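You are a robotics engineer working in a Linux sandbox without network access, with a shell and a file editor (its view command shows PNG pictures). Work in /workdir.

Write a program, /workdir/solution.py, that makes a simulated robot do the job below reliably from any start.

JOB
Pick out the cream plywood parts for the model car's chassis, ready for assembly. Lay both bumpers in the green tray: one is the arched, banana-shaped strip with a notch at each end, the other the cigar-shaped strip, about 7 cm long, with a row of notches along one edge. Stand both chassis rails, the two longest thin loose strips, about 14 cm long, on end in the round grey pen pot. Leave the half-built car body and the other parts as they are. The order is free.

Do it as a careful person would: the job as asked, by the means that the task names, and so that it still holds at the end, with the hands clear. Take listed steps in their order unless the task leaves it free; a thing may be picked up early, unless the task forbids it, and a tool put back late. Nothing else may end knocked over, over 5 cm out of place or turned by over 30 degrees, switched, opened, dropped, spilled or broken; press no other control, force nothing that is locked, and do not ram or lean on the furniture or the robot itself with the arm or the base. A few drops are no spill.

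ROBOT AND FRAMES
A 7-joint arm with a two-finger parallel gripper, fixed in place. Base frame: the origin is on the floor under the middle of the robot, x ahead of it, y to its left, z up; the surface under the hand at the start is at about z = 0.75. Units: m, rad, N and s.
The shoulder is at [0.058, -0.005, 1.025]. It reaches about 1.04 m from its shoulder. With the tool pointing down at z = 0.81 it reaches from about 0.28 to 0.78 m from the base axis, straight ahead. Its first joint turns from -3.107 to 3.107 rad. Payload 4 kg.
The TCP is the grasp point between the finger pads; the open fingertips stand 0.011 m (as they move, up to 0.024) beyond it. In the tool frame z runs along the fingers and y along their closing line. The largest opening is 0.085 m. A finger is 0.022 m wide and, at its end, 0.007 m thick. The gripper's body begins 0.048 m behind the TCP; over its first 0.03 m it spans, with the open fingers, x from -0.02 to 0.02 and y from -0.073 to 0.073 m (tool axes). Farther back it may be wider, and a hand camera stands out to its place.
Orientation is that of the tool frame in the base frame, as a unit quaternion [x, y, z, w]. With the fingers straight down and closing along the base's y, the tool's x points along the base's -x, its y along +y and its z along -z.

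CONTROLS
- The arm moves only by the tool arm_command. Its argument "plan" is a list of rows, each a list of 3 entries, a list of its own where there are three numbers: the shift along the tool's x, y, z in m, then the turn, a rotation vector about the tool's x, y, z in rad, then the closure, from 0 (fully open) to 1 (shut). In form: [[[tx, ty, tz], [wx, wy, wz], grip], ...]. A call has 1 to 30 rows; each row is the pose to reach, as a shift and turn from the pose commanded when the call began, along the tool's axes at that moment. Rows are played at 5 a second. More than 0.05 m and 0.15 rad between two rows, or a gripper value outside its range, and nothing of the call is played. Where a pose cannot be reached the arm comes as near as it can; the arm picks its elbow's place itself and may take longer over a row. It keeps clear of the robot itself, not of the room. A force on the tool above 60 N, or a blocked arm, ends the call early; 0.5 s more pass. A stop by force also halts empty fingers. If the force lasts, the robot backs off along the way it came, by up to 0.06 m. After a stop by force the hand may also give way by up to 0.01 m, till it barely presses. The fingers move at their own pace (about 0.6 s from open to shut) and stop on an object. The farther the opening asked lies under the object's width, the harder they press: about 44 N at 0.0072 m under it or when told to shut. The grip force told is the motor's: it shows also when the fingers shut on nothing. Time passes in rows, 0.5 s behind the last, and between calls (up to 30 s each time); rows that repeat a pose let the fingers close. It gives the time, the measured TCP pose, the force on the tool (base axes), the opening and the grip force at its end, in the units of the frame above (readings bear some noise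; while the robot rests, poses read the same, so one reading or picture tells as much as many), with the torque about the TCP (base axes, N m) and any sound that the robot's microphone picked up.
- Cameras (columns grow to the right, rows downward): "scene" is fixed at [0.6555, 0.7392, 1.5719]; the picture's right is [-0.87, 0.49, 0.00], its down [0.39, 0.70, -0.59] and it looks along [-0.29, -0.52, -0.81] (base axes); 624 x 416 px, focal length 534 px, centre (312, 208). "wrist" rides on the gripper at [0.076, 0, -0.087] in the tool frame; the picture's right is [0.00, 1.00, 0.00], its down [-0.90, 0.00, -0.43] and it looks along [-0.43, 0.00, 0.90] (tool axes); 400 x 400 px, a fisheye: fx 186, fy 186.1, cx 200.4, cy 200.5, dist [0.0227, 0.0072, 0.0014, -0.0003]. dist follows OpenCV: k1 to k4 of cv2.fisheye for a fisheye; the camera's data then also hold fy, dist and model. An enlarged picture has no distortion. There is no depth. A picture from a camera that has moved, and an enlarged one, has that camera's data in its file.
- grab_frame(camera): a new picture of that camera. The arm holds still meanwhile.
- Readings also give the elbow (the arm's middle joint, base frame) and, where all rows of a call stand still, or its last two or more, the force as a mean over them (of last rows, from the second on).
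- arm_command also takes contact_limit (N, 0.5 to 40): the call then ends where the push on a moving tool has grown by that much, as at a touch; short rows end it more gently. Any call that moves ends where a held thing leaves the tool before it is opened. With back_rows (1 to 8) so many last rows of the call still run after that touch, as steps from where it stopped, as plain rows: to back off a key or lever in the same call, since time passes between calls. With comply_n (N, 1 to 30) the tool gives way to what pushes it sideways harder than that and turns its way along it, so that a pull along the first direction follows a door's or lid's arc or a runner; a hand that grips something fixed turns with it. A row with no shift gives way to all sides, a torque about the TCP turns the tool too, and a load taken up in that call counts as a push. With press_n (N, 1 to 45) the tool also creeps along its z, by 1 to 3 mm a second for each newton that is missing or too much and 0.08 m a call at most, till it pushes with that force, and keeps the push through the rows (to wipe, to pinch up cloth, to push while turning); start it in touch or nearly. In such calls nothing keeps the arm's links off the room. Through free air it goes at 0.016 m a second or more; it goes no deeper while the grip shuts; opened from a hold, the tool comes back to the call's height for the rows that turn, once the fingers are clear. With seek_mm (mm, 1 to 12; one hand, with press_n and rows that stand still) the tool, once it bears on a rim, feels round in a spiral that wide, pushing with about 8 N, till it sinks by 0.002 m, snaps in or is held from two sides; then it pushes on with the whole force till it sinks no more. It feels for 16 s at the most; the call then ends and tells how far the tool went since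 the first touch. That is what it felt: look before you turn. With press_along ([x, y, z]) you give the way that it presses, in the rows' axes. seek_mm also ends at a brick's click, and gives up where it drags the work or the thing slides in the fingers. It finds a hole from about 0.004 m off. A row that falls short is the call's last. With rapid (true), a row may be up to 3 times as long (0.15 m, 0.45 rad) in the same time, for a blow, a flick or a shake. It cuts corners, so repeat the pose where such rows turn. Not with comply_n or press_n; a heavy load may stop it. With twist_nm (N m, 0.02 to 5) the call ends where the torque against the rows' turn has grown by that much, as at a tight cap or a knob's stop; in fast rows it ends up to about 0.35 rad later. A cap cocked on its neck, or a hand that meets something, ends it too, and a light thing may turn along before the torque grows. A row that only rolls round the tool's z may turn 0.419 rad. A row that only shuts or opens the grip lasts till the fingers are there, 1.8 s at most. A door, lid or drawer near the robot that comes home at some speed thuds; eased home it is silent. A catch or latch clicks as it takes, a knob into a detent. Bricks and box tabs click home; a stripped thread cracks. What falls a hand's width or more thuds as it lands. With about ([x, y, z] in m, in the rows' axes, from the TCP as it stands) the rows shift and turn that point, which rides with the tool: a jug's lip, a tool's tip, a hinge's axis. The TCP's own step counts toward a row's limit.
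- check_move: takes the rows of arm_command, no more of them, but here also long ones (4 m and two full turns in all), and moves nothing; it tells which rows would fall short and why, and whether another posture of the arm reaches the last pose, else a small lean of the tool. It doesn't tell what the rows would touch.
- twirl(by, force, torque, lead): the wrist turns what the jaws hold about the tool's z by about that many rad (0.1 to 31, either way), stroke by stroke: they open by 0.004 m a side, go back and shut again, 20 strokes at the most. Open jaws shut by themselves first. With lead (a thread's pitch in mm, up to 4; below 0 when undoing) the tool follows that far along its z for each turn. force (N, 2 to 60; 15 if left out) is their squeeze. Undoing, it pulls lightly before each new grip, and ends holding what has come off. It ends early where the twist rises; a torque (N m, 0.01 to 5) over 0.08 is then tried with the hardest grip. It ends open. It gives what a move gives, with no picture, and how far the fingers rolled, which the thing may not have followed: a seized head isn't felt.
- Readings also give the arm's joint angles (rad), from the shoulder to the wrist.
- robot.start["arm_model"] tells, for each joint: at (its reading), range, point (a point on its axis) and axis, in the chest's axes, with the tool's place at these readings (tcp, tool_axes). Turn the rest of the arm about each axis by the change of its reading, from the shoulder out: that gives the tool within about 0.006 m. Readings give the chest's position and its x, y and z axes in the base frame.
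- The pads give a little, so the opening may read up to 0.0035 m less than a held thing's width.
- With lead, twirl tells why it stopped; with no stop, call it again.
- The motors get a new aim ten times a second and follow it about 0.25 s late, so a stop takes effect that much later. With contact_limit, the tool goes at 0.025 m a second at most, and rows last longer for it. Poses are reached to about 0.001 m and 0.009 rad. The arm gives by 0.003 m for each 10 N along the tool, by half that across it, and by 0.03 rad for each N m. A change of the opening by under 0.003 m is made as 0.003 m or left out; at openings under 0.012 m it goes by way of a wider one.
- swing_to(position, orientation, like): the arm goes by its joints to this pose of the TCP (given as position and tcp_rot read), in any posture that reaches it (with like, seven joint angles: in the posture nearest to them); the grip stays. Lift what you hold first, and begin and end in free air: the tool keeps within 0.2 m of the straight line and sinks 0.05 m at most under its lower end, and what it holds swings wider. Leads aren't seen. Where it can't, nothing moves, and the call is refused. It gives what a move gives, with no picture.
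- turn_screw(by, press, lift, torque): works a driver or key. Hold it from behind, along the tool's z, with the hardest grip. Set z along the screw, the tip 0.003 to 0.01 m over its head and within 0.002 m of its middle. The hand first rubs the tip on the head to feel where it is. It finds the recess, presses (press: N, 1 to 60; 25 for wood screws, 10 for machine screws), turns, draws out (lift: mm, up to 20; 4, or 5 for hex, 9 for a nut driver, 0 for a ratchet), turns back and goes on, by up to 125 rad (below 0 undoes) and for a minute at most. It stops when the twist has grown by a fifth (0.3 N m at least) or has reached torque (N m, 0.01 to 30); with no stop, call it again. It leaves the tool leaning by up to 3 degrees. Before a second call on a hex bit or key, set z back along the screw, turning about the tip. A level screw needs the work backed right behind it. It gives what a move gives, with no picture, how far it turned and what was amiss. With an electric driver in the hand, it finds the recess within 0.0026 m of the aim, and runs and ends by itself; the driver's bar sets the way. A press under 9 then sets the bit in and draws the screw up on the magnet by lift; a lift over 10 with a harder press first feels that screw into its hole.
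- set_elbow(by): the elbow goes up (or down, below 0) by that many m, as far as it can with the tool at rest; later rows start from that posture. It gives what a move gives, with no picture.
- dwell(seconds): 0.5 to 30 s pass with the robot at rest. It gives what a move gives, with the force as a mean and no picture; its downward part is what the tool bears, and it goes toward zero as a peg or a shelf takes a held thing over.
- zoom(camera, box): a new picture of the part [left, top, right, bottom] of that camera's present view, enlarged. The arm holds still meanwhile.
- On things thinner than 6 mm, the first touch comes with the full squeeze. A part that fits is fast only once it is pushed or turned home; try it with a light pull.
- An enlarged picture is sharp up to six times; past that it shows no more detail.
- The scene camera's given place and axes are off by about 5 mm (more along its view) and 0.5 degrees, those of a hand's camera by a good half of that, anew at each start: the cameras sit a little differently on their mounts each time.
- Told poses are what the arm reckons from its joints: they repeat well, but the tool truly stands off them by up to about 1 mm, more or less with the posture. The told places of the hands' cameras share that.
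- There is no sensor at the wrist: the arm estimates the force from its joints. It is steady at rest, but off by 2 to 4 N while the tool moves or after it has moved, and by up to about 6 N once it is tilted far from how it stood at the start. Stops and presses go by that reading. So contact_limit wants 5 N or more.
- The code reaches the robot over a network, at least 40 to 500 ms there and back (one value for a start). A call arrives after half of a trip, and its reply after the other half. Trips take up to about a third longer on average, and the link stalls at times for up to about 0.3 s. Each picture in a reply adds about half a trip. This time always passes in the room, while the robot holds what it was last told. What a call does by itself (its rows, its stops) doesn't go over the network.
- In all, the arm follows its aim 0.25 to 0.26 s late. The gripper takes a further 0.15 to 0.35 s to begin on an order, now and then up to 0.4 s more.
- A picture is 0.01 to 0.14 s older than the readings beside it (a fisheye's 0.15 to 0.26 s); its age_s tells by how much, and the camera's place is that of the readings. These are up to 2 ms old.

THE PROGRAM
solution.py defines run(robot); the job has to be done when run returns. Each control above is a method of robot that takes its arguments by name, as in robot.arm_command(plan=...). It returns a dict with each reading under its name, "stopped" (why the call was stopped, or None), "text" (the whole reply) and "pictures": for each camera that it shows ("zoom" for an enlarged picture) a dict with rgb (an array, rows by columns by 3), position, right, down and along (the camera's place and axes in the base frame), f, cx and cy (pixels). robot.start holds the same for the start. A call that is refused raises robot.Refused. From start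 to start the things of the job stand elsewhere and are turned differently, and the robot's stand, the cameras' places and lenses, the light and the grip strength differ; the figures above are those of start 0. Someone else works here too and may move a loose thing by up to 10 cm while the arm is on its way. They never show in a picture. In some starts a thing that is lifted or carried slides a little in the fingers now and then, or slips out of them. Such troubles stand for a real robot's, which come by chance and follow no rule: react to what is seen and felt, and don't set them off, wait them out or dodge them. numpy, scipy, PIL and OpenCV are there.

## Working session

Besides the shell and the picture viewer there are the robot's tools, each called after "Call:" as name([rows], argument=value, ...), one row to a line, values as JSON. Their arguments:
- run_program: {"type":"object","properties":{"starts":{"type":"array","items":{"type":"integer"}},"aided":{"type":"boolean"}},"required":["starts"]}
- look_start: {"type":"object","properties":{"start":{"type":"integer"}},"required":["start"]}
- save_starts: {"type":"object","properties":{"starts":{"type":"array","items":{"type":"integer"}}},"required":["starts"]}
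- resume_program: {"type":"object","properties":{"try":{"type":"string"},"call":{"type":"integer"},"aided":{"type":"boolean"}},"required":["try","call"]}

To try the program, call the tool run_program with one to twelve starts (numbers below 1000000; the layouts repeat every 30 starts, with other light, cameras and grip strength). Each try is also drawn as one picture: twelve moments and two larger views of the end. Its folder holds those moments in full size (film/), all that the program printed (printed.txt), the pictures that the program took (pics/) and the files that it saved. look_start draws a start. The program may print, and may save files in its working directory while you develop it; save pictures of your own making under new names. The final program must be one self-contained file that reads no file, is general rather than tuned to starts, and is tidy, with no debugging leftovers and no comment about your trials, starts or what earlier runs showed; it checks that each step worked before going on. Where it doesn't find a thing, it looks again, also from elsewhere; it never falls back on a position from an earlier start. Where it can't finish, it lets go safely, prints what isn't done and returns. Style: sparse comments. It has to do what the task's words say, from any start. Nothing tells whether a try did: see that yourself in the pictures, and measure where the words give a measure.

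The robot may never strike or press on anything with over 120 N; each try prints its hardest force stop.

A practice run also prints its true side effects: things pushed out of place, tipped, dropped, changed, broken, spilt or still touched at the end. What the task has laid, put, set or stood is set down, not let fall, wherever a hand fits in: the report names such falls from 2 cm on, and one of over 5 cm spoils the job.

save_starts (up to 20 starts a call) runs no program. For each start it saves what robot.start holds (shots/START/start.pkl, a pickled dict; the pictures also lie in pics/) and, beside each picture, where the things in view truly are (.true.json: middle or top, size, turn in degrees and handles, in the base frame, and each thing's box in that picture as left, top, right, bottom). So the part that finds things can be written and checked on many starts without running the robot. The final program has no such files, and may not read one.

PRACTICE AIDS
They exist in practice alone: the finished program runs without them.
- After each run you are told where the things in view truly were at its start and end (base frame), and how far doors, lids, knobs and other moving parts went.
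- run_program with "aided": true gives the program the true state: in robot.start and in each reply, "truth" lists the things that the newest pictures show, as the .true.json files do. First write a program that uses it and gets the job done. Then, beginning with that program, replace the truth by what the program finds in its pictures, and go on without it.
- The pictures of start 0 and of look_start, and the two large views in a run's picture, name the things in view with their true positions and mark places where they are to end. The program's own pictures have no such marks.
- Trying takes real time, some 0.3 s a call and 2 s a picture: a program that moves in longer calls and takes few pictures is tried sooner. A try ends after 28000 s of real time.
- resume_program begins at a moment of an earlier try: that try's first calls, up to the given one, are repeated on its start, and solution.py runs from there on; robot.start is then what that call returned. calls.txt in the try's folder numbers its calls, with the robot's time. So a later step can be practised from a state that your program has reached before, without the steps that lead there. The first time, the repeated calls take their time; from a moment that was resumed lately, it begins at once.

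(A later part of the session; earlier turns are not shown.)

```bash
            raise Mishap(f"the {part.shape.name} is not where it was")
        if abs(part.centre[2] - FACE) < 0.002:
            part = replace(part, centre=at_height(part.centre, FACE))
        pose, gap, width = grasp.on(part)
        pose.yaw = hover.yaw + wrap(pose.yaw - hover.yaw)
        arm.go(pose.shifted(HOVER * UP))
        height = arm.touch(pose, 0.005, 0.005)
        if height is not None and height > 0.002 and not trust:
            raise Mishap("a finger came down on something")
        arm.grip(0)
        if not width - 0.005 < arm.gap < width + 0.005:
            arm.release(gap)
            raise Mishap(f"the fingers missed the {part.shape.name}")
        self.origin = arm.pose
        arm.load = arm.pose.take(part)
        arm.go(arm.pose.shifted(HOVER * UP), step=0.008)
        self.check_load()

    def check_load(self):
        """See how the part sits in the fingers now."""
        arm = self.arm
        part = arm.measured.carry(arm.load)
        view = self.zoom(part.outline() + (part.outline() - part.centre) * 0.35)
        R = arm.measured.R
        pivot = arm.measured.p + R @ [-PAD_HALF * np.sign(self.origin.tilt), 0, tip_length(arm.gap)]
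        seen = fit_held(view, part, pivot, R[:, 1])
        if seen.score > 0.7:
            arm.load = arm.measured.take(seen)

    def deliver(self):
        arm = self.arm
        rail = arm.load.shape is RAIL
        name, above = ("pot", 0.125) if rail else ("tray", HOVER)
        if rail and self.standing:
            above += 0.025
        for _ in range(6):
            ends = self.deliveries(arm.pose, arm.q, arm.load, self.origin)
            ways = ((goal, self.route(arm.pose, goal.shifted(above * UP), arm.gap, arm.load, self.obstacles()))
                    for _, goal in ends)
            goal, way = next(((g, w) for g, w in ways if arm.can_follow(w + [g])), (None, None))
            if goal is None:
                raise Mishap(f"no way into the {name}")
            if np.linalg.norm(goal.p[:2] - arm.pose.p[:2]) < 0.03 and abs(goal.yaw - arm.pose.yaw) < 0.1 and name in self.fresh:
                arm.go(goal.shifted(above * UP), step=0.02)
                return self.stand(goal) if rail else self.lay(goal)
            arm.go(*way, step=0.02)
            self.check_load()
            self.glance()
            if name not in self.fresh:
                self.locate(name)
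        raise Mishap(f"could not line up with the {name}")

    def lay(self, goal):
        arm = self.arm
        height = arm.touch(goal, 0.006, 0.004)
        if height is not None and height > 0.004:
            raise Mishap("the bumper met something above the tray's floor")
        arm.release(arm.gap + 0.008)
        arm.go(arm.pose.shifted(0.04 * UP), step=0.012)

    def stand(self, goal):
        arm = self.arm
        height = arm.touch(goal, 0.01, 0.008)
        part = arm.pose.carry(arm.load)
        ends = part.points(np.array([[-0.5, 0], [0.5, 0]]) * RAIL.length)
        self.standing.append(tuple(ends[np.argsort(ends[:, 2])]))
        arm.release(0.026)
        self.stood += 1
        arm.go(arm.pose.shifted(-0.05 * arm.pose.R[:, 2]), step=0.012)

    def recover(self):
        """Put back whatever is held and take the hand up."""
        arm = self.arm
        try:
            if arm.load is not None:
                arm.go(arm.pose.shifted(0.03 * UP))
                back = self.origin.shifted(HOVER * UP)
                arm.go(*self.route(arm.pose, back, arm.gap, arm.load, self.obstacles()), step=0.02)
                arm.touch(self.origin, 0.01, 0.003)
                arm.release(arm.gap + 0.01)
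            self.rise(LOOK_HEIGHT)
        except (Mishap, self.robot.Refused) as trouble:
            print("while backing off:", trouble)

    def check_tray(self):
        self.locate("tray")
        view = self.zoom_around(self.tray.centre, 0.08)
        grid = Grid.around(self.tray.centre, 0.09, 0.001)
        self.laid, self.tray_points = set(), []
        for shape in (CIGAR, BANANA):
            for part in find_parts(view, shape, grid, 2)[:1]:
                if part.score > SURE - 0.05:
                    self.leads[shape] = [part.centre]
                    if self.tray.room(part.outline()).min() > -0.002:
                        self.laid.add(shape)
                        self.tray_points.append((part.outline() - at_height(self.tray.centre, 0)) @ turn(self.tray.yaw * UP))

    def check_pot(self):
        self.locate("pot")
        view = self.zoom(at_height(self.pot, POT_TOP + 0.04) + 0.065 * circle(16))
        found = find_standing(view, self.pot)
        if len(found) >= self.stood:
            self.standing, self.stood = found, len(found)

    def fetch(self, shape):
        """Bring one loose part of a shape to its place."""
        failed, last = [], None
        for _ in range(6):
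            try:
                found = self.find(shape)
                if found is None:
                    return False
                part, view = found
                if shape is not RAIL and self.tray.room(part.outline()).min() > -0.002:
                    return True
                unmoved = last is not None and np.linalg.norm(part.centre - last) < 0.003
                last = part.centre
                grasp = self.choose_grasp(part, view, failed if unmoved else [])
                failed.append(grasp)
                self.pick(part, grasp, unmoved)
                self.deliver()
                self.leads[shape] = self.leads[shape][1:]
                return True
            except (Mishap, self.robot.Refused) as trouble:
                print(f"{shape.name}: {trouble}; trying again")
                self.recover()
        return False

    def run(self):
        self.survey()
        self.check_tray()
        self.check_pot()
        for shape in (CIGAR, BANANA):
            self.fetch(shape)
            self.check_tray()
        for _ in range(2):
            self.fetch(RAIL)
            self.check_pot()
        print("laid", [s.name for s in self.laid], "stood", self.stood, len(self.standing))


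def run(robot):
    Job(robot).run()
E
python3 - <<'E'
s=open('/workdir/src/d_job.py').read()
a=s.index('        grid = Grid.around(self.tray.centre, 0.08, 0.002)'); b=s.index('        return np.vstack([self.tray.points(p, z) for p in self.tray_points]')
s=s[:a]+s[b:].replace("self.tray.points(p, z) for p in self.tray_points","self.tray.points(p, TRAY_FLOOR + PLY) for p in self.tray_points",1)
s=s.replace('''        if tray:
            self.tray, self.leads''','''        if tray:
            if self.tray is not None:
                tray.yaw = self.tray.yaw + wrap(2 * (tray.yaw - self.tray.yaw)) / 2
            self.tray, self.leads''')
open('/workdir/src/d_job.py','w').write(s)
s=open('/workdir/src/c_arm.py').read()
s=s.replace('''    def upright(self, pose):''','''    def in_reach(self, pose):
        shoulder, elbow, wrist = self.points[[1, 3, 5]]
        span = np.linalg.norm(pose.p - pose.R[:, 2] * np.linalg.norm(self.tcp - wrist) - shoulder)
        return 0.24 < span < np.linalg.norm(elbow - shoulder) + np.linalg.norm(wrist - elbow)

    def upright(self, pose):''')
open('/workdir/src/c_arm.py','w').write(s)
E
cat > dev/wrap.py <<'E'


# ---- development wrapper
import pickle as _pickle, time as _time, traceback as _tb, functools as _ft
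_plain_run = run
class _Spy:
    def __init__(s, robot):
        s._r = robot; s.start = robot.start; s.Refused = robot.Refused; s.log = [('start', {}, robot.start)]
    def __getattr__(s, name):
        f = getattr(s._r, name)
        def call(**kw):
            try: r = f(**kw)
            except s.Refused as e:
                print('   REFUSED', name, e); s.log.append((name, kw, str(e))); raise
            s.log.append((name, kw, r)); n = len(s.log) - 1
            if 'position' in r:
                print(f"   #{n} {name} rows={len(kw.get('plan', []))} t={r['t']} p={r['position']} F={r['ft_force']} gap={r['finger_gap']} q={np.round(r['joint angles'], 2).tolist()}", ('STOP ' + r['stopped'][:90]) if r['stopped'] else '', r.get('sound', ''))
            elif name == 'check_move': print(f'   #{n} check', r['text'].split('truth')[0][:200].strip())
            else: print(f"   #{n} {name} {kw}")
            return r
        return call
def _fmt(v):
    if isinstance(v, Part): return f"<{v.shape.name[:6]} c={np.round(v.centre, 4).tolist()} yaw={np.degrees(v.yaw):.1f} pitch={np.degrees(np.arcsin(np.clip(v.axes[2, 0], -1, 1))):.1f} s={v.score:.3f}>"
    if isinstance(v, Shape): return v.name
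    if isinstance(v, Pose): return f"<Pose {np.round(v.p, 4).tolist()} {np.degrees([v.yaw, v.tilt, v.lean]).round(1).tolist()}>"
    if isinstance(v, View): return 'view'
    if isinstance(v, (list, tuple)): return '[' + ', '.join(_fmt(x) for x in v[:4]) + ']'
    if isinstance(v, np.ndarray): return str(np.round(v, 4).tolist()) if v.size < 8 else 'arr'
    if isinstance(v, float): return '%.4f' % v
    return str(v)
def _trace(f, name):
    @_ft.wraps(f)
    def g(*a, **k):
        t = _time.process_time(); r = f(*a, **k)
        print(f" {name} -> {_fmt(r)} ({_time.process_time() - t:.1f}s)"); return r
    return g
def run(robot):
    spy = _Spy(robot); G = globals()
    for n in ('camera_offset', 'find_parts', 'find_tray', 'find_pot', 'fit_held', 'find_standing'): G[n] = _trace(G[n], n)
    for n in ('choose_grasp', 'route', 'find', 'confirm'):
        if hasattr(Job, n): setattr(Job, n, _trace(getattr(Job, n), n))
    Arm.touch = _trace(Arm.touch, 'touch')
    try: _plain_run(spy)
    except Exception: _tb.print_exc(); print(_tb.format_exc())
    finally:
        _pickle.dump(spy.log, open('log.pkl', 'wb')); print('cpu %.0f' % _time.process_time())
E
cat > dev/build.sh <<'E'
#!/bin/bash
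cd /workdir; cat src/a_head.py src/b_vision.py src/c_arm.py src/d_job.py > dev/sol.py
if [ "$1" = final ]; then cp dev/sol.py solution.py; else cat dev/sol.py dev/wrap.py > solution.py; fi
python3 -c "import ast;ast.parse(open('solution.py').read())"; wc -l solution.py; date
E
chmod +x dev/build.sh; dev/build.sh
```

```text
1287 solution.py
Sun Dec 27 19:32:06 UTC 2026
```

Call:
run_program(starts=[0], aided=true)

```text
start 0: the program ran to its end; ended at 847 s after 422 calls; force stops 0; side effects: none; picture: runs/005_start0/film.png
truly, at the start (base frame, m): front bumper middle [0.577, 0.403, 0.751], turned 33.0 degrees; parts tray top [0.658, 0.207, 0.751], turned 40.0 degrees; rear bumper middle [0.571, 0.444, 0.751], turned -4.0 degrees; chassis rail middle [0.535, 0.259, 0.751], turned 64.0 degrees; pen pot middle [0.497, 0.411, 0.799], turned -54.0 degrees; chassis rail middle [0.177, 0.374, 0.751], turned -85.0 degrees; parts tray middle [0.658, 0.207, 0.758], turned 40.0 degrees
truly, at the end (base frame, m): front bumper middle [0.675, 0.224, 0.753], turned -15.0 degrees; parts tray top [0.658, 0.207, 0.751], turned 40.0 degrees; rear bumper middle [0.569, 0.48, 0.751], turned -11.0 degrees; chassis rail middle [0.404, 0.445, 0.819], turned -47.0 degrees; pen pot middle [0.426, 0.438, 0.799], turned -56.0 degrees; chassis rail middle [0.426, 0.444, 0.81], turned -64.0 degrees; side panel middle [0.562, 0.549, 0.807], turned 63.0 degrees; windscreen frame middle [0.542, 0.568, 0.789], turned 153.0 degrees; side panel middle [0.547, 0.556, 0.757], turned 63.0 degrees; steering wheel middle [0.554, 0.561, 0.771], turned 153.0 degrees; wood chip middle [0.606, 0.466, 0.751], turned -85.0 degrees; wing mirror middle [0.479, 0.605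, 0.751], turned 85.0 degrees; dashboard middle [0.585, 0.515, 0.751], turned -59.0 degrees; steering column middle [0.56, 0.569, 0.771], turned 63.0 degrees; bulkhead middle [0.572, 0.57, 0.78], turned 153.0 degrees; console rib middle [0.604, 0.53, 0.751], turned -54.0 degrees
ox': [85, 64, 315, 294]}
 fit_held -> <chassi c=[0.5364, 0.2602, 0.7837] yaw=64.5 pitch=0.8 s=0.942> (0.7s)
 route -> [<Pose [0.5103, 0.2047, 0.8061] [64.0, 30.0, 0.0]>, <Pose [0.4098, 0.4347, 1.0354] [-28.9, -47.1, 0.0]>, <Pose [0.4098, 0.4347, 1.0354] [-28.9, -47.1, 0.0]>] (0.0s)
   #409 check every row is in reach
   #410 arm_command rows=24 t=827.7 p=[0.4103, 0.4339, 1.0356] F=[1.9, 0.2, -2.2] gap=0.0129 q=[0.58, 0.89, 0.13, 0.83, -0.8, 1.88, -1.05]  
   #411 zoom {'camera': 'wrist', 'box': [84, 61, 316, 293]}
 fit_held -> <chassi c=[0.4005, 0.4389, 0.957] yaw=-26.6 pitch=-81.2 s=0.583> (0.6s)
   #412 grab_frame {'camera': 'wrist'}
 find_pot -> [[0.428, 0.4362], 1.8644] (0.7s)
 find_tray -> None (0.0s)
 route -> [<Pose [0.4098, 0.4347, 1.0354] [-28.9, -47.1, 0.0]>, <Pose [0.4138, 0.4305, 1.0354] [-29.5, -47.1, 0.0]>, <Pose [0.4138, 0.4305, 1.0354] [-29.5, -47.1, 0.0]>] (0.0s)
   #413 check every row is in reach
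   #414 arm_command rows=1 t=830.7 p=[0.4139, 0.4302, 1.0354] F=[1.5, 0.9, -1.0] gap=0.0129 q=[0.57, 0.88, 0.14, 0.83, -0.8, 1.88, -1.05]  
   #415 arm_command rows=12 t=833.8 p=[0.4134, 0.4304, 0.8953] F=[2.1, 0.9, 0.0] gap=0.0129 q=[0.59, 1.01, 0.15, 1.03, -0.78, 1.64, -0.82]  
   #416 arm_command rows=19 t=837.7 p=[0.4137, 0.4307, 0.8853] F=[1.6, 2.0, -2.1] gap=0.0129 q=[0.59, 1.02, 0.15, 1.04, -0.78, 1.63, -0.81] STOP stopped in row 17: the force on the tool changed by as much as was asked; the commanded po 
 touch -> -0.0001 (0.0s)
   #417 arm_command rows=1 t=839.1 p=[0.4138, 0.4306, 0.8852] F=[1.7, 1.8, -2.3] gap=0.0255 q=[0.58, 1.03, 0.15, 1.04, -0.78, 1.63, -0.81]  
   #418 arm_command rows=5 t=840.8 p=[0.4463, 0.4113, 0.9183] F=[0.1, 1.8, -2.3] gap=0.0255 q=[0.53, 1.04, 0.15, 0.9, -0.77, 1.76, -0.86]  
   #419 arm_command rows=2 t=841.8 p=[0.4461, 0.4115, 0.9546] F=[1.2, 2.3, -2.2] gap=0.0255 q=[0.52, 1.0, 0.14, 0.86, -0.77, 1.81, -0.91]  
   #420 arm_command rows=16 t=845.6 p=[0.3754, 0.3814, 0.9549] F=[1.8, 1.1, -1.9] gap=0.0255 q=[0.96, 0.52, 0.13, 1.47, -0.07, 1.16, -0.02]  
   #421 grab_frame {'camera': 'wrist'}
 find_pot -> [[0.4275, 0.4386], 1.7633] (0.4s)
 find_tray -> Tray(centre=array([0.65949138, 0.20761183]), yaw=np.float64(3.844882085962609), score=np.float64(0.7673018229811103)) (0.1s)
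   #422 zoom {'camera': 'wrist', 'box': [112, 28, 282, 198]}
 find_standing -> [[[0.4075, 0.4346, 0.753], [0.3931, 0.4647, 0.8859]], [[0.4115, 0.4626, 0.753], [0.4173, 0.4754, 0.8893]]] (0.2s)
laid ['cigar-shaped bumper'] stood 3 3
cpu 339
```

```bash
cd /workdir; ls; ls runs runs/005_start0; wc -l src/*.py; cat dev/build.sh; cat dev/wrap.py
```

```text
dev
pics
runs
shots
solution.py
src
start0
runs:
003_start0
004_start0
005_start0

runs/005_start0:
calls.txt
film
film.png
log.pkl
pics
printed.txt
solution.py
  193 src/a_head.py
  290 src/b_vision.py
  222 src/c_arm.py
  536 src/d_job.py
 1241 total
#!/bin/bash
cd /workdir; cat src/a_head.py src/b_vision.py src/c_arm.py src/d_job.py > dev/sol.py
if [ "$1" = final ]; then cp dev/sol.py solution.py; else cat dev/sol.py dev/wrap.py > solution.py; fi
python3 -c "import ast;ast.parse(open('solution.py').read())"; wc -l solution.py; date


# ---- development wrapper
import pickle as _pickle, time as _time, traceback as _tb, functools as _ft
_plain_run = run
class _Spy:
    def __init__(s, robot):
        s._r = robot; s.start = robot.start; s.Refused = robot.Refused; s.log = [('start', {}, robot.start)]
    def __getattr__(s, name):
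        f = getattr(s._r, name)
        def call(**kw):
            try: r = f(**kw)
            except s.Refused as e:
                print('   REFUSED', name, e); s.log.append((name, kw, str(e))); raise
            s.log.append((name, kw, r)); n = len(s.log) - 1
            if 'position' in r:
                print(f"   #{n} {name} rows={len(kw.get('plan', []))} t={r['t']} p={r['position']} F={r['ft_force']} gap={r['finger_gap']} q={np.round(r['joint angles'], 2).tolist()}", ('STOP ' + r['stopped'][:90]) if r['stopped'] else '', r.get('sound', ''))
            elif name == 'check_move': print(f'   #{n} check', r['text'].split('truth')[0][:200].strip())
            else: print(f"   #{n} {name} {kw}")
            return r
        return call
def _fmt(v):
    if isinstance(v, Part): return f"<{v.shape.name[:6]} c={np.round(v.centre, 4).tolist()} yaw={np.degrees(v.yaw):.1f} pitch={np.degrees(np.arcsin(np.clip(v.axes[2, 0], -1, 1))):.1f} s={v.score:.3f}>"
    if isinstance(v, Shape): return v.name
    if isinstance(v, Pose): return f"<Pose {np.round(v.p, 4).tolist()} {np.degrees([v.yaw, v.tilt, v.lean]).round(1).tolist()}>"
    if isinstance(v, View): return 'view'
    if isinstance(v, (list, tuple)): return '[' + ', '.join(_fmt(x) for x in v[:4]) + ']'
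    if isinstance(v, np.ndarray): return str(np.round(v, 4).tolist()) if v.size < 8 else 'arr'
    if isinstance(v, float): return '%.4f' % v
    return str(v)
def _trace(f, name):
    @_ft.wraps(f)
    def g(*a, **k):
        t = _time.process_time(); r = f(*a, **k)
        print(f" {name} -> {_fmt(r)} ({_time.process_time() - t:.1f}s)"); return r
    return g
def run(robot):
    spy = _Spy(robot); G = globals()
    for n in ('camera_offset', 'find_parts', 'find_tray', 'find_pot', 'fit_held', 'find_standing'): G[n] = _trace(G[n], n)
    for n in ('choose_grasp', 'route', 'find', 'confirm'):
        if hasattr(Job, n): setattr(Job, n, _trace(getattr(Job, n), n))
    Arm.touch = _trace(Arm.touch, 'touch')
    try: _plain_run(spy)
    except Exception: _tb.print_exc(); print(_tb.format_exc())
    finally:
        _pickle.dump(spy.log, open('log.pkl', 'wb')); print('cpu %.0f' % _time.process_time())
```

```bash
cd /workdir; cat src/a_head.py src/b_vision.py
```

```text
"""Lay the model car's two bumpers in the green tray and stand its two rails in the pen pot."""
from dataclasses import dataclass, replace
from itertools import product

import cv2
import numpy as np
from scipy import ndimage
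from scipy.optimize import minimize
from scipy.spatial.transform import Rotation

TABLE = 0.75
PLY = 0.003
FACE = TABLE + PLY
TRAY_HALF = np.array([0.065, 0.045])
TRAY_WALL = 0.003
TRAY_FLOOR = TABLE + 0.0015
TRAY_TOP = TABLE + 0.016
POT_RADIUS = 0.04
POT_FLOOR = TABLE + 0.003
POT_TOP = TABLE + 0.098
CLUTTER_TOP = TABLE + 0.085
REACH = 0.95
FULL_GAP = 0.085
PAD_HALF = 0.011
PAD_THICK = 0.007
UP = np.array([0.0, 0.0, 1.0])

# Outlines of the plywood parts: x, y in mm about the middle of the bounding box.
RAIL_OUTLINE = [
    68.5, -6.5, 39.2, -6.5, 39.2, 0.5, 35.8, 0.5, 35.8, -6.5, -52.9, -6.5, -52.9, 0.6, -56.3, 0.6,
    -56.3, -6.5, -66.6, -6.5, -68.5, -1.6, -67.2, 2.4, -65.2, 4.7, -62.8, 5.9, -58.4, 6.5,
    -50.7, 6.5, -45.6, 5.9, -40.7, 4.2, -30.3, 3.5, -30.3, -1.5, -26.9, -1.5, -26.9, 3.5,
    -24.4, 3.5, -19.1, 1.6, 8.2, 1.6, 9.3, 3.5, 10.8, 3.5, 10.8, -1.5, 14.2, -1.5, 14.2, 3.5,
    21.5, 3.5, 27.5, 5.8, 31.1, 6.4, 41.7, 6.5, 47.7, 5.7, 55.8, 3.6, 68.5, 3.5, 68.5, 0.2,
    63.4, 0.2, 63.4, -3.2, 68.5, -3.2]
CIGAR_OUTLINE = [
    -35.6, -3.0, -35.5, 4.7, -26.5, 6.5, -16.9, 7.6, 2.8, 8.3, 21.2, 6.9, 34.3, 4.5, 35.6, -4.3,
    31.6, -5.3, 31.6, -1.4, 28.2, -1.4, 28.2, -5.9, 14.5, -7.8, 14.5, -3.5, 11.1, -3.5,
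    11.1, -8.0, -4.6, -8.3, -11.0, -7.8, -11.0, -3.1, -14.4, -3.1, -14.4, -7.4, -27.6, -4.7,
    -27.6, 0.3, -31.0, 0.3, -31.0, -3.9]
BANANA_OUTLINE = [
    31.5, -10.5, 28.7, -10.5, 28.7, -5.2, 25.4, -5.2, 25.4, -10.5, 20.7, -10.5, 20.4, -8.8,
    19.3, -7.8, 15.5, -6.0, 8.3, -4.6, 0.2, -4.0, -8.1, -4.3, -14.6, -5.5, -19.0, -7.6,
    -20.4, -10.5, -24.2, -10.5, -24.2, -5.3, -27.6, -5.3, -27.6, -10.5, -31.5, -10.5,
    -31.1, -2.3, -30.4, 1.0, -28.0, 4.8, -25.5, 6.8, -21.9, 8.3, -14.2, 9.6, -2.9, 10.5,
    8.0, 10.5, 17.5, 9.8, 25.2, 8.1, 29.0, 5.4, 30.7, 1.1]


# ---------------------------------------------------------------- geometry

def unit(v):
    return v / np.linalg.norm(v, axis=-1, keepdims=True)


def wrap(angle):
    return (angle + np.pi) % (2 * np.pi) - np.pi


def heading(yaw):
    return np.array([np.cos(yaw), np.sin(yaw), 0.0])


def turn(vector):
    return cv2.Rodrigues(np.asarray(vector, float))[0]


def turn_of(matrix):
    return Rotation.from_matrix(matrix).as_rotvec()


def at_height(xy, z):
    xy = np.asarray(xy, float)[..., :2]
    return np.concatenate([xy, np.full(xy.shape[:-1] + (1,), z)], -1)


def circle(count):
    a = np.arange(count) * 2 * np.pi / count
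    return np.stack([np.cos(a), np.sin(a), 0 * a], 1)


def ramp(x, zero, one):
    return np.clip((x - zero) / (one - zero), 0, 1)


def polish(score, start, steps):
    """The nearest maximum of a score: (parameters, value)."""
    start, steps = np.asarray(start, float), np.asarray(steps, float)
    n = len(start)
    best = minimize(lambda v: -score(start + v * steps), np.zeros(n), method="Nelder-Mead",
                    options={"initial_simplex": np.vstack([np.zeros(n), np.eye(n)]),
                             "xatol": 0.03, "fatol": 1e-4, "maxfev": 90 * n})
    return start + best.x * steps, -best.fun


def peaks(score, count, spacing):
    """The (row, column) of the highest places of a map, some way apart."""
    score = score.astype(np.float32)
    for _ in range(count):
        row, col = np.unravel_index(np.argmax(score), score.shape)
        yield row, col
        cv2.circle(score, (int(col), int(row)), int(spacing), -9, -1)


class Shape:
    """A flat part's outline, with probe points on both sides of it."""

    def __init__(self, name, outline):
        self.name = name
        corners = np.array(outline, np.float32).reshape(-1, 2)
        self.corners = corners.astype(float) / 1000
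        self.length = np.ptp(self.corners[:, 0])
        self.edge = np.vstack([np.linspace(a, b, int(np.hypot(*(b - a)) / 0.001) + 2)
                               for a, b in zip(self.corners, np.roll(self.corners, -1, 0))])
        low, high = corners.min(0) - 4, corners.max(0) + 4
        grid = np.array(list(product(np.arange(low[0], high[0], 0.73),
                                     np.arange(low[1], high[1], 0.47))))
        self.depth = np.array([cv2.pointPolygonTest(corners, tuple(p), True) for p in grid]) / 1000
        self.probes = grid / 1000


RAIL = Shape("chassis rail", RAIL_OUTLINE)
CIGAR = Shape("cigar-shaped bumper", CIGAR_OUTLINE)
BANANA = Shape("banana-shaped bumper", BANANA_OUTLINE)


@dataclass
class Part:
    """A shape in space; the columns of axes run along it, across it and off its upper face."""
    shape: Shape
    centre: np.ndarray
    axes: np.ndarray
    score: float = 0.0

    @property
    def yaw(self):
        return np.arctan2(self.axes[1, 0], self.axes[0, 0])

    def points(self, local):
        return self.centre + local @ self.axes[:, :2].T

    def outline(self):
        return self.points(self.shape.edge)

    def moved(self, rotation, shift):
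        return replace(self, centre=rotation @ self.centre + shift, axes=rotation @ self.axes)


def lying(shape, centre, yaw, mirror, score=0.0):
    axes = np.column_stack([heading(yaw), mirror * heading(yaw + np.pi / 2), UP])
    return Part(shape, centre, axes, score)


@dataclass
class Tray:
    centre: np.ndarray
    yaw: float
    score: float = 0.0

    def points(self, local, z):
        return at_height(self.centre, z) + at_height(local, 0) @ turn(self.yaw * UP).T

    def room(self, points):
        """How far points lie inside the walls."""
        local = (at_height(points, 0) - at_height(self.centre, 0)) @ turn(self.yaw * UP)
        return (TRAY_HALF - TRAY_WALL - np.abs(local[..., :2])).min(-1)

    def walls(self):
        corners = TRAY_HALF * np.array([[1, 1], [-1, 1], [-1, -1], [1, -1]])
        ring = np.vstack([np.linspace(a, b, 40) for a, b in zip(corners, np.roll(corners, 1, 0))])
        inner = ring * (1 - TRAY_WALL / TRAY_HALF)
        return np.vstack([self.points(r, z) for r in (ring, inner)
                          for z in (TABLE + 0.008, TRAY_TOP)])


class Grid:
    """A raster over the table: columns along x, rows along y."""

    def __init__(self, low, high, step):
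        self.low, self.step = np.asarray(low, float)[:2], step
        size = np.maximum(np.ceil((np.asarray(high)[:2] - self.low) / step).astype(int), 8)
        self.xy = self.low + step * np.stack(np.meshgrid(np.arange(size[0]), np.arange(size[1])), -1)
        self.shape = self.xy.shape[:2]

    @classmethod
    def around(cls, centre, half, step):
        return cls(centre[:2] - half, centre[:2] + half, step)

    def fill(self, polygon):
        mask = np.zeros(self.shape, np.uint8)
        cells = np.round((polygon[:, :2] - self.low) / self.step).astype(np.int32)
        return cv2.fillPoly(mask, [cells], 1) > 0


# ---------------------------------------------------------------- vision

class View:
    """A picture, its camera, and how much each pixel looks like each material."""

    def __init__(self, picture, shift=0.0, tool=None):
        self.camera, self.tool = picture, tool
        self.eye = np.array(picture["position"], float) + shift
        self.axes = np.array([picture["right"], picture["down"], picture["along"]], float)
        self.rgb = np.asarray(picture["rgb"], np.float32)[..., :3]
        red, green, blue = cv2.split(cv2.GaussianBlur(self.rgb, (0, 0), 0.6) + 1)
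        self.blue = (red < 0.55 * blue) & (green < 0.9 * blue) & (blue > 75)
        red0, green0, blue0 = self.table_colour()
        lit = (red - red0) / np.maximum(blue0 - red0, 30)
        self.lit = lit
        self.cream = ramp(lit, 0.2, 0.7) * ramp(blue / red, 0.45, 0.6)
        self.green = ramp(green / np.maximum(red, blue), 1.05, 1.25) * ramp(green, 10, 25)
        self.neutral = ramp(red / blue, 0.4, 0.8) * ramp(red / blue, 1.5, 1.25) * (1 - self.green)
        self.grey = self.neutral * ramp(green / green0, 0.35, 0.55) * ramp(green / green0, 1.65, 1.35)
        self.bare = ((red / blue < red0 / blue0 + 0.2) & (green < 0.95 * blue)
                     & (blue > 0.45 * blue0)).astype(np.float32)

    def table_colour(self):
        """The blue top's colour near each pixel: the reference for light and colour cast."""
        height, width = self.blue.shape
        weight = self.blue.astype(np.float32)
        stack = cv2.resize(np.dstack([self.rgb * weight[..., None], weight]),
                           (width // 8, height // 8), interpolation=cv2.INTER_AREA)
        stack = (cv2.GaussianBlur(stack, (0, 0), 2) + 0.02 * cv2.GaussianBlur(stack, (0, 0), 8)
                 + 1e-4 * np.float32([40, 120, 200, 1]))
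        return cv2.split(cv2.resize(stack[..., :3] / stack[..., 3:], (width, height)) + 1)

    def pixels(self, points):
        c = self.camera
        x, y, z = np.moveaxis((points - self.eye) @ self.axes.T, -1, 0)
        if c.get("model") == "fisheye":
            r = np.hypot(x, y) + 1e-9
            t = np.arctan2(r, z)
            scale = t * np.polyval(list(c["dist"][::-1]) + [1], t * t) / r
            ahead = t < 1.1
        else:
            scale, ahead = 1 / np.maximum(z, 1e-3), z > 1e-3
        uv = np.stack([c["cx"] + c["f"] * x * scale, c["cy"] + c.get("fy", c["f"]) * y * scale], -1)
        return np.where(ahead[..., None], uv, -1e4).astype(np.float32)

    def sample(self, layer, points):
        uv = self.pixels(points) - 0.5
        if uv.ndim == 3:
            return cv2.remap(layer, uv, None, cv2.INTER_LINEAR)
        return cv2.remap(layer, uv[None], None, cv2.INTER_LINEAR)[0]

    def top(self, layer, grid, z):
        return self.sample(layer, at_height(grid.xy, z))

    def sees(self, points):
        """Whether points are in the picture and, for the wrist camera, short of the fingers."""
        uv = self.pixels(points)
        seen = np.all((uv > 1) & (uv < np.array(self.blue.shape[::-1]) - 1), -1)
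        if self.tool is not None:
            ray = (points - self.eye) @ self.tool
            seen &= ray[..., 0] > -0.56 * ray[..., 2]
        return seen

    def grain(self, point):
        """The size of a pixel at a point."""
        return np.linalg.norm(point - self.eye) / self.camera["f"]

    def onto(self, points, z):
        """Where the rays through points meet a level plane."""
        ray = points - self.eye
        return self.eye + ray * ((z - self.eye[2]) / np.minimum(ray[..., 2:], -1e-3))


def table_outline(views):
    grid = Grid.around(np.zeros(2), 1.3, 0.005)
    blue = np.any([v.top(v.blue.astype(np.float32), grid, TABLE) > 0.5 for v in views], 0)
    labels, count = ndimage.label(ndimage.binary_opening(blue, iterations=2))
    if not count:
        return REACH * circle(24)[:, :2]
    main = labels == np.argmax(np.bincount(labels.ravel())[1:]) + 1
    return cv2.convexHull(grid.xy[main].astype(np.float32))[:, 0].astype(float)


def contrast(view, part, band):
    """1 where the picture is cream just inside the part's outline and not just outside it."""
    depth = part.shape.depth
    near = np.abs(depth) < band
    cream = view.sample(view.cream, part.points(part.shape.probes[near]))
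    inside = depth[near] > 0
    return cream[inside].mean() - cream[~inside].mean()


def likeness(view, part):
    """The correlation of the picture with the part's outline, blurred as the camera would."""
    depth = part.shape.depth
    blur = 0.0003 + 0.9 * view.grain(part.centre)
    near = np.abs(depth) < min(0.0015 + 2 * blur, 0.004)
    cream = view.sample(view.cream, part.points(part.shape.probes[near]))
    if cream.std() < 0.05:
        return 0.0
    return np.corrcoef(cream, np.tanh(depth[near] / blur))[0, 1]


def fit_lying(view, part):
    """Refine a level part's place and turn, and its height by its apparent size."""
    def posed(v):
        return replace(part, centre=view.onto(part.centre + [v[0], v[1], 0], part.centre[2] + v[3]),
                       axes=turn(v[2] * UP) @ part.axes)

    v, grain = np.zeros(4), view.grain(part.centre)
    for band in (0.004, max(0.0015, 2 * grain)):
        v, _ = polish(lambda v: contrast(view, posed(v), band) - 150 * v[3] ** 2, v,
                      [band / 3, band / 3, 0.6 * band / part.shape.length, 0.002])
    best = posed(v)
    best.score = likeness(view, best)
    return best


def find_parts(view, shape, grid, count, allowed=None):
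    """The best places of a shape lying within a grid, best first."""
    cream = view.top(view.cream, grid, FACE)
    half = int((shape.length / 2 + 0.006) / grid.step) + 1
    inside, ring = shape.depth > 0, (shape.depth < 0) & (shape.depth > -0.004)
    weight = inside / inside.sum() - ring / ring.sum()
    best, best_yaw = np.full(grid.shape, -9, np.float32), np.zeros(grid.shape)
    for yaw in np.arange(0, 2 * np.pi, 0.005 / shape.length):
        cells = np.round(shape.probes @ turn(yaw * UP)[:2, :2].T / grid.step).astype(int) + half
        kernel = np.zeros((2 * half + 1, 2 * half + 1), np.float32)
        np.add.at(kernel, tuple(np.clip(cells, 0, 2 * half).T[::-1]), weight)
        score = cv2.filter2D(cream, -1, kernel, borderType=cv2.BORDER_CONSTANT)
        best_yaw[score > best] = yaw
        best = np.maximum(best, score)
    if allowed is not None:
        best[~allowed] = -9
    found = []
    for cell in peaks(best, count, 0.4 * shape.length / grid.step):
        if best[cell] > 0.3:
            centre = at_height(grid.xy[cell], FACE)
            fits = [fit_lying(view, lying(shape, centre, best_yaw[cell] + flip, mirror))
                    for flip, mirror in ((0, 1), (0, -1), (np.pi, 1), (np.pi, -1))]
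            found.append(max(fits, key=lambda p: p.score))
    return sorted(found, key=lambda p: -p.score)


def fit_held(view, part, pivot, axis):
    """Refine the pose of a part in the fingers: it may have slid, or swung about their axis."""
    def posed(v):
        rotation = turn(v[1] * axis) @ turn(v[3] * part.axes[:, 2])
        slid = replace(part, centre=part.points(np.array([v[0], v[2]])))
        return slid.moved(rotation, pivot - rotation @ pivot)

    def score(v, band):
        return contrast(view, posed(v), band) - 0.1 * v[1] ** 2

    starts = product(np.arange(-0.021, 0.022, 0.003), np.arange(-0.7, 0.71, 0.07), [0], [-0.04, 0, 0.04])
    v = max(starts, key=lambda v: score(v, 0.004))
    for band in (0.004, 0.0015):
        v, _ = polish(lambda v: score(v, band), v, [band / 2, 0.04, band / 4, 0.015])
    best = posed(v)
    best.score = likeness(view, best)
    return best


def camera_offset(wide, narrow, gaps, tcp):
    """The wrist camera's offset on its mount, from its view of the pads at two openings."""
    change = np.abs(wide.rgb - narrow.rgb).sum(-1) / (wide.rgb.sum(-1) + narrow.rgb.sum(-1) + 60)
    change = ramp(cv2.GaussianBlur(change, (0, 0), 0.7), 0.04, 0.16)
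    inside, outside = [], []
    for gap, side, depth in product(gaps, (1, -1), (0.0003, 0.0008, 0.0016)):
        tip, y = tip_length(gap), gap / 2
        edges = [([PAD_HALF, y + 0.001, tip], [PAD_HALF, y + 0.005, tip], [0.7, 0, 0.7], 10),
                 ([0.008, y, tip], [-0.008, y, tip], [0, -1, 0], 8),
                 ([-PAD_HALF, y, tip - 0.004], [-PAD_HALF, y, tip - 0.012], [0, -1, 0], 4)]
        for a, b, out, count in edges:
            line, step = np.linspace(a, b, count), depth * np.array(out)
            inside.append((line - step) * [1, side, 1])
            outside.append((line + step) * [1, side, 1])
    inside, outside = np.vstack(inside), np.vstack(outside)

    def score(offset):
        a, b = (wide.sample(change, tcp + (points - offset) @ wide.tool.T) for points in (inside, outside))
        return a.mean() - b.mean()

    steps = np.arange(-0.009, 0.0091, 0.0015)
    return polish(score, max(product(steps, repeat=3), key=lambda v: score(np.array(v))), [0.0007] * 3)


def find_tray(view, grid, allowed):
    green = (view.top(view.green, grid, TRAY_TOP - 0.008) > 0.5) & allowed
    labels, count = ndimage.label(ndimage.binary_closing(green, iterations=2))
    sizes = np.bincount(labels.ravel())[1:] * grid.step ** 2
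    if not count or sizes.max() < 0.003:
        return None
    (x, y), (a, b), angle = cv2.minAreaRect(grid.xy[labels == np.argmax(sizes) + 1].astype(np.float32))
    patch = Grid.around(np.array([x, y]), 0.13, 0.001)
    # Bare table speaks against the tray; whatever lies in it or hides it says nothing.
    green = view.top(view.green, patch, TRAY_TOP) > 0.5
    bare = (view.top(view.bare, patch, TRAY_TOP) > 0.5) & ~green
    corners = TRAY_HALF * np.array([[1, 1], [-1, 1], [-1, -1], [1, -1]])

    def silhouette(v, grown=0.0):
        tray, ring = Tray(v[:2], v[2]), corners + grown * np.sign(corners)
        points = np.vstack([tray.points(ring, TRAY_TOP), view.onto(tray.points(ring, TABLE), TRAY_TOP)])
        return patch.fill(cv2.convexHull(points[:, :2].astype(np.float32))[:, 0])

    def score(v):
        return sum(green[mask].sum() - bare[mask].sum()
                   for mask in (silhouette(v, grown) for grown in (-0.002, 0, 0.002))) / 3e4

    yaw = np.radians(angle) + (np.pi / 2 if b > a else 0)
    v, _ = max((polish(score, [x, y, yaw + k * np.pi / 2], [0.006, 0.006, 0.08]) for k in (0, 1)),
               key=lambda result: result[1])
    core = silhouette(v, -0.004)
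    fringe = silhouette(v, 0.012) & ~silhouette(v, 0.004)
    if bare[core].mean() > 0.04 or green[fringe].mean() > 0.08 or green[core].mean() < 0.35:
        return None
    return Tray(v[:2], v[2], green[core].mean())


def pot_likeness(view, xy):
    """Evidence for the pot at xy: a grey floor with an edge, and a rim that stands out."""
    ring = circle(48)

    def across(points):
        """Outward directions, square to the line of sight."""
        normal = unit(np.cross(np.cross(UP, ring), points - view.eye))
        return normal * np.sign((normal * ring).sum(1, keepdims=True))

    def mean(values, points):
        seen = view.sees(points)
        return values[seen].sum() / max(seen.sum(), 0.7 * len(seen))

    base = at_height(xy, POT_FLOOR)
    disc = np.vstack([base + r * ring for r in (0.012, 0.024, 0.033)])
    floor = mean(view.sample(view.grey, disc), disc)
    foot = base + (POT_RADIUS - 0.001) * ring
    rim = at_height(xy, POT_TOP - 0.003) + (POT_RADIUS - 0.001) * ring
    edge = ridge = 0.0
    for span in (0.004, 0.008):
        step = span * across(foot)
        edge += mean(view.sample(view.grey, foot - step) - view.sample(view.grey, foot + step), foot) / 2
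        step = (span + 0.002) * across(rim)
        inner, middle, outer = (view.sample(view.rgb, rim + k * step) for k in (-1, 0, 1))
        jump = np.minimum(np.abs(middle - inner).sum(1), np.abs(middle - outer).sum(1))
        ridge += mean(ramp(jump / (middle.sum(1) + 30), 0.02, 0.2) * view.sample(view.neutral, rim), rim) / 2
    return floor * (edge + 2 * ridge)


def find_pot(view, grid, allowed):
    """The pot's place and its score, or None."""
    r = np.hypot(*np.mgrid[-0.055:0.0551:grid.step, -0.055:0.0551:grid.step])
    disc, ring = r < 0.037, (r > 0.043) & (r < 0.055)
    kernel = (disc / disc.sum() - 0.7 * ring / ring.sum()).astype(np.float32)
    grey = view.top(view.grey, grid, POT_FLOOR) * view.sees(at_height(grid.xy, POT_FLOOR))
    score = cv2.filter2D(grey.astype(np.float32), -1, kernel, borderType=cv2.BORDER_CONSTANT)
    score[~allowed] = -9
    shifts = 0.004 * np.array(list(product(range(-3, 4), repeat=2)))
    fits = []
    for cell in peaks(score, 3, 0.03 / grid.step):
        if score[cell] > 0.15:
            start = max(grid.xy[cell] + shifts, key=lambda xy: pot_likeness(view, xy))
            fits.append(polish(lambda xy: pot_likeness(view, xy), start, [0.002, 0.002]))
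    return max(fits, key=lambda fit: fit[1], default=None)


def find_standing(view, pot):
    """Rails that lean in the pot, seen from above, each as its (foot, top)."""
    feet = Grid.around(pot, 0.036, 0.004).xy.reshape(-1, 2)
    feet = at_height(feet[np.linalg.norm(feet - pot[:2], axis=1) < 0.036], POT_FLOOR)
    rests = at_height(pot, POT_TOP) + (POT_RADIUS - 0.005) * circle(72)
    feet, rests = np.repeat(feet, len(rests), 0), np.tile(rests, (len(feet), 1))
    ways = unit(rests - feet)
    lines = feet[:, None] + ways[:, None] * np.linspace(0.02, RAIL.length - 0.006, 20)[:, None]
    side = 0.011 * unit(np.cross(ways, rests - view.eye))[:, None]
    light = cv2.GaussianBlur(view.lit, (0, 0), 0.0015 / view.grain(rests[0]))
    middle, left, right = (view.sample(light, lines + k * side) for k in (0, -1, 1))
    ridge = (ramp(middle - left, 0.03, 0.25) + ramp(middle - right, 0.03, 0.25)) / 2 * ramp(middle, 0.5, 0.75)
    found = []
    for _ in range(2):
        best = np.argmax(ridge.mean(1))
        if ridge[best].mean() < 0.5:
            break
        found.append((feet[best], feet[best] + RAIL.length * ways[best]))
        taken = np.zeros(light.shape, np.float32)
        ends = view.pixels(np.array(found[-1])).astype(int)
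        cv2.line(taken, tuple(ends[0]), tuple(ends[1]), 1, int(0.013 / view.grain(rests[0])) + 1)
        ridge = ridge * (1 - view.sample(taken, lines))
    return found
```

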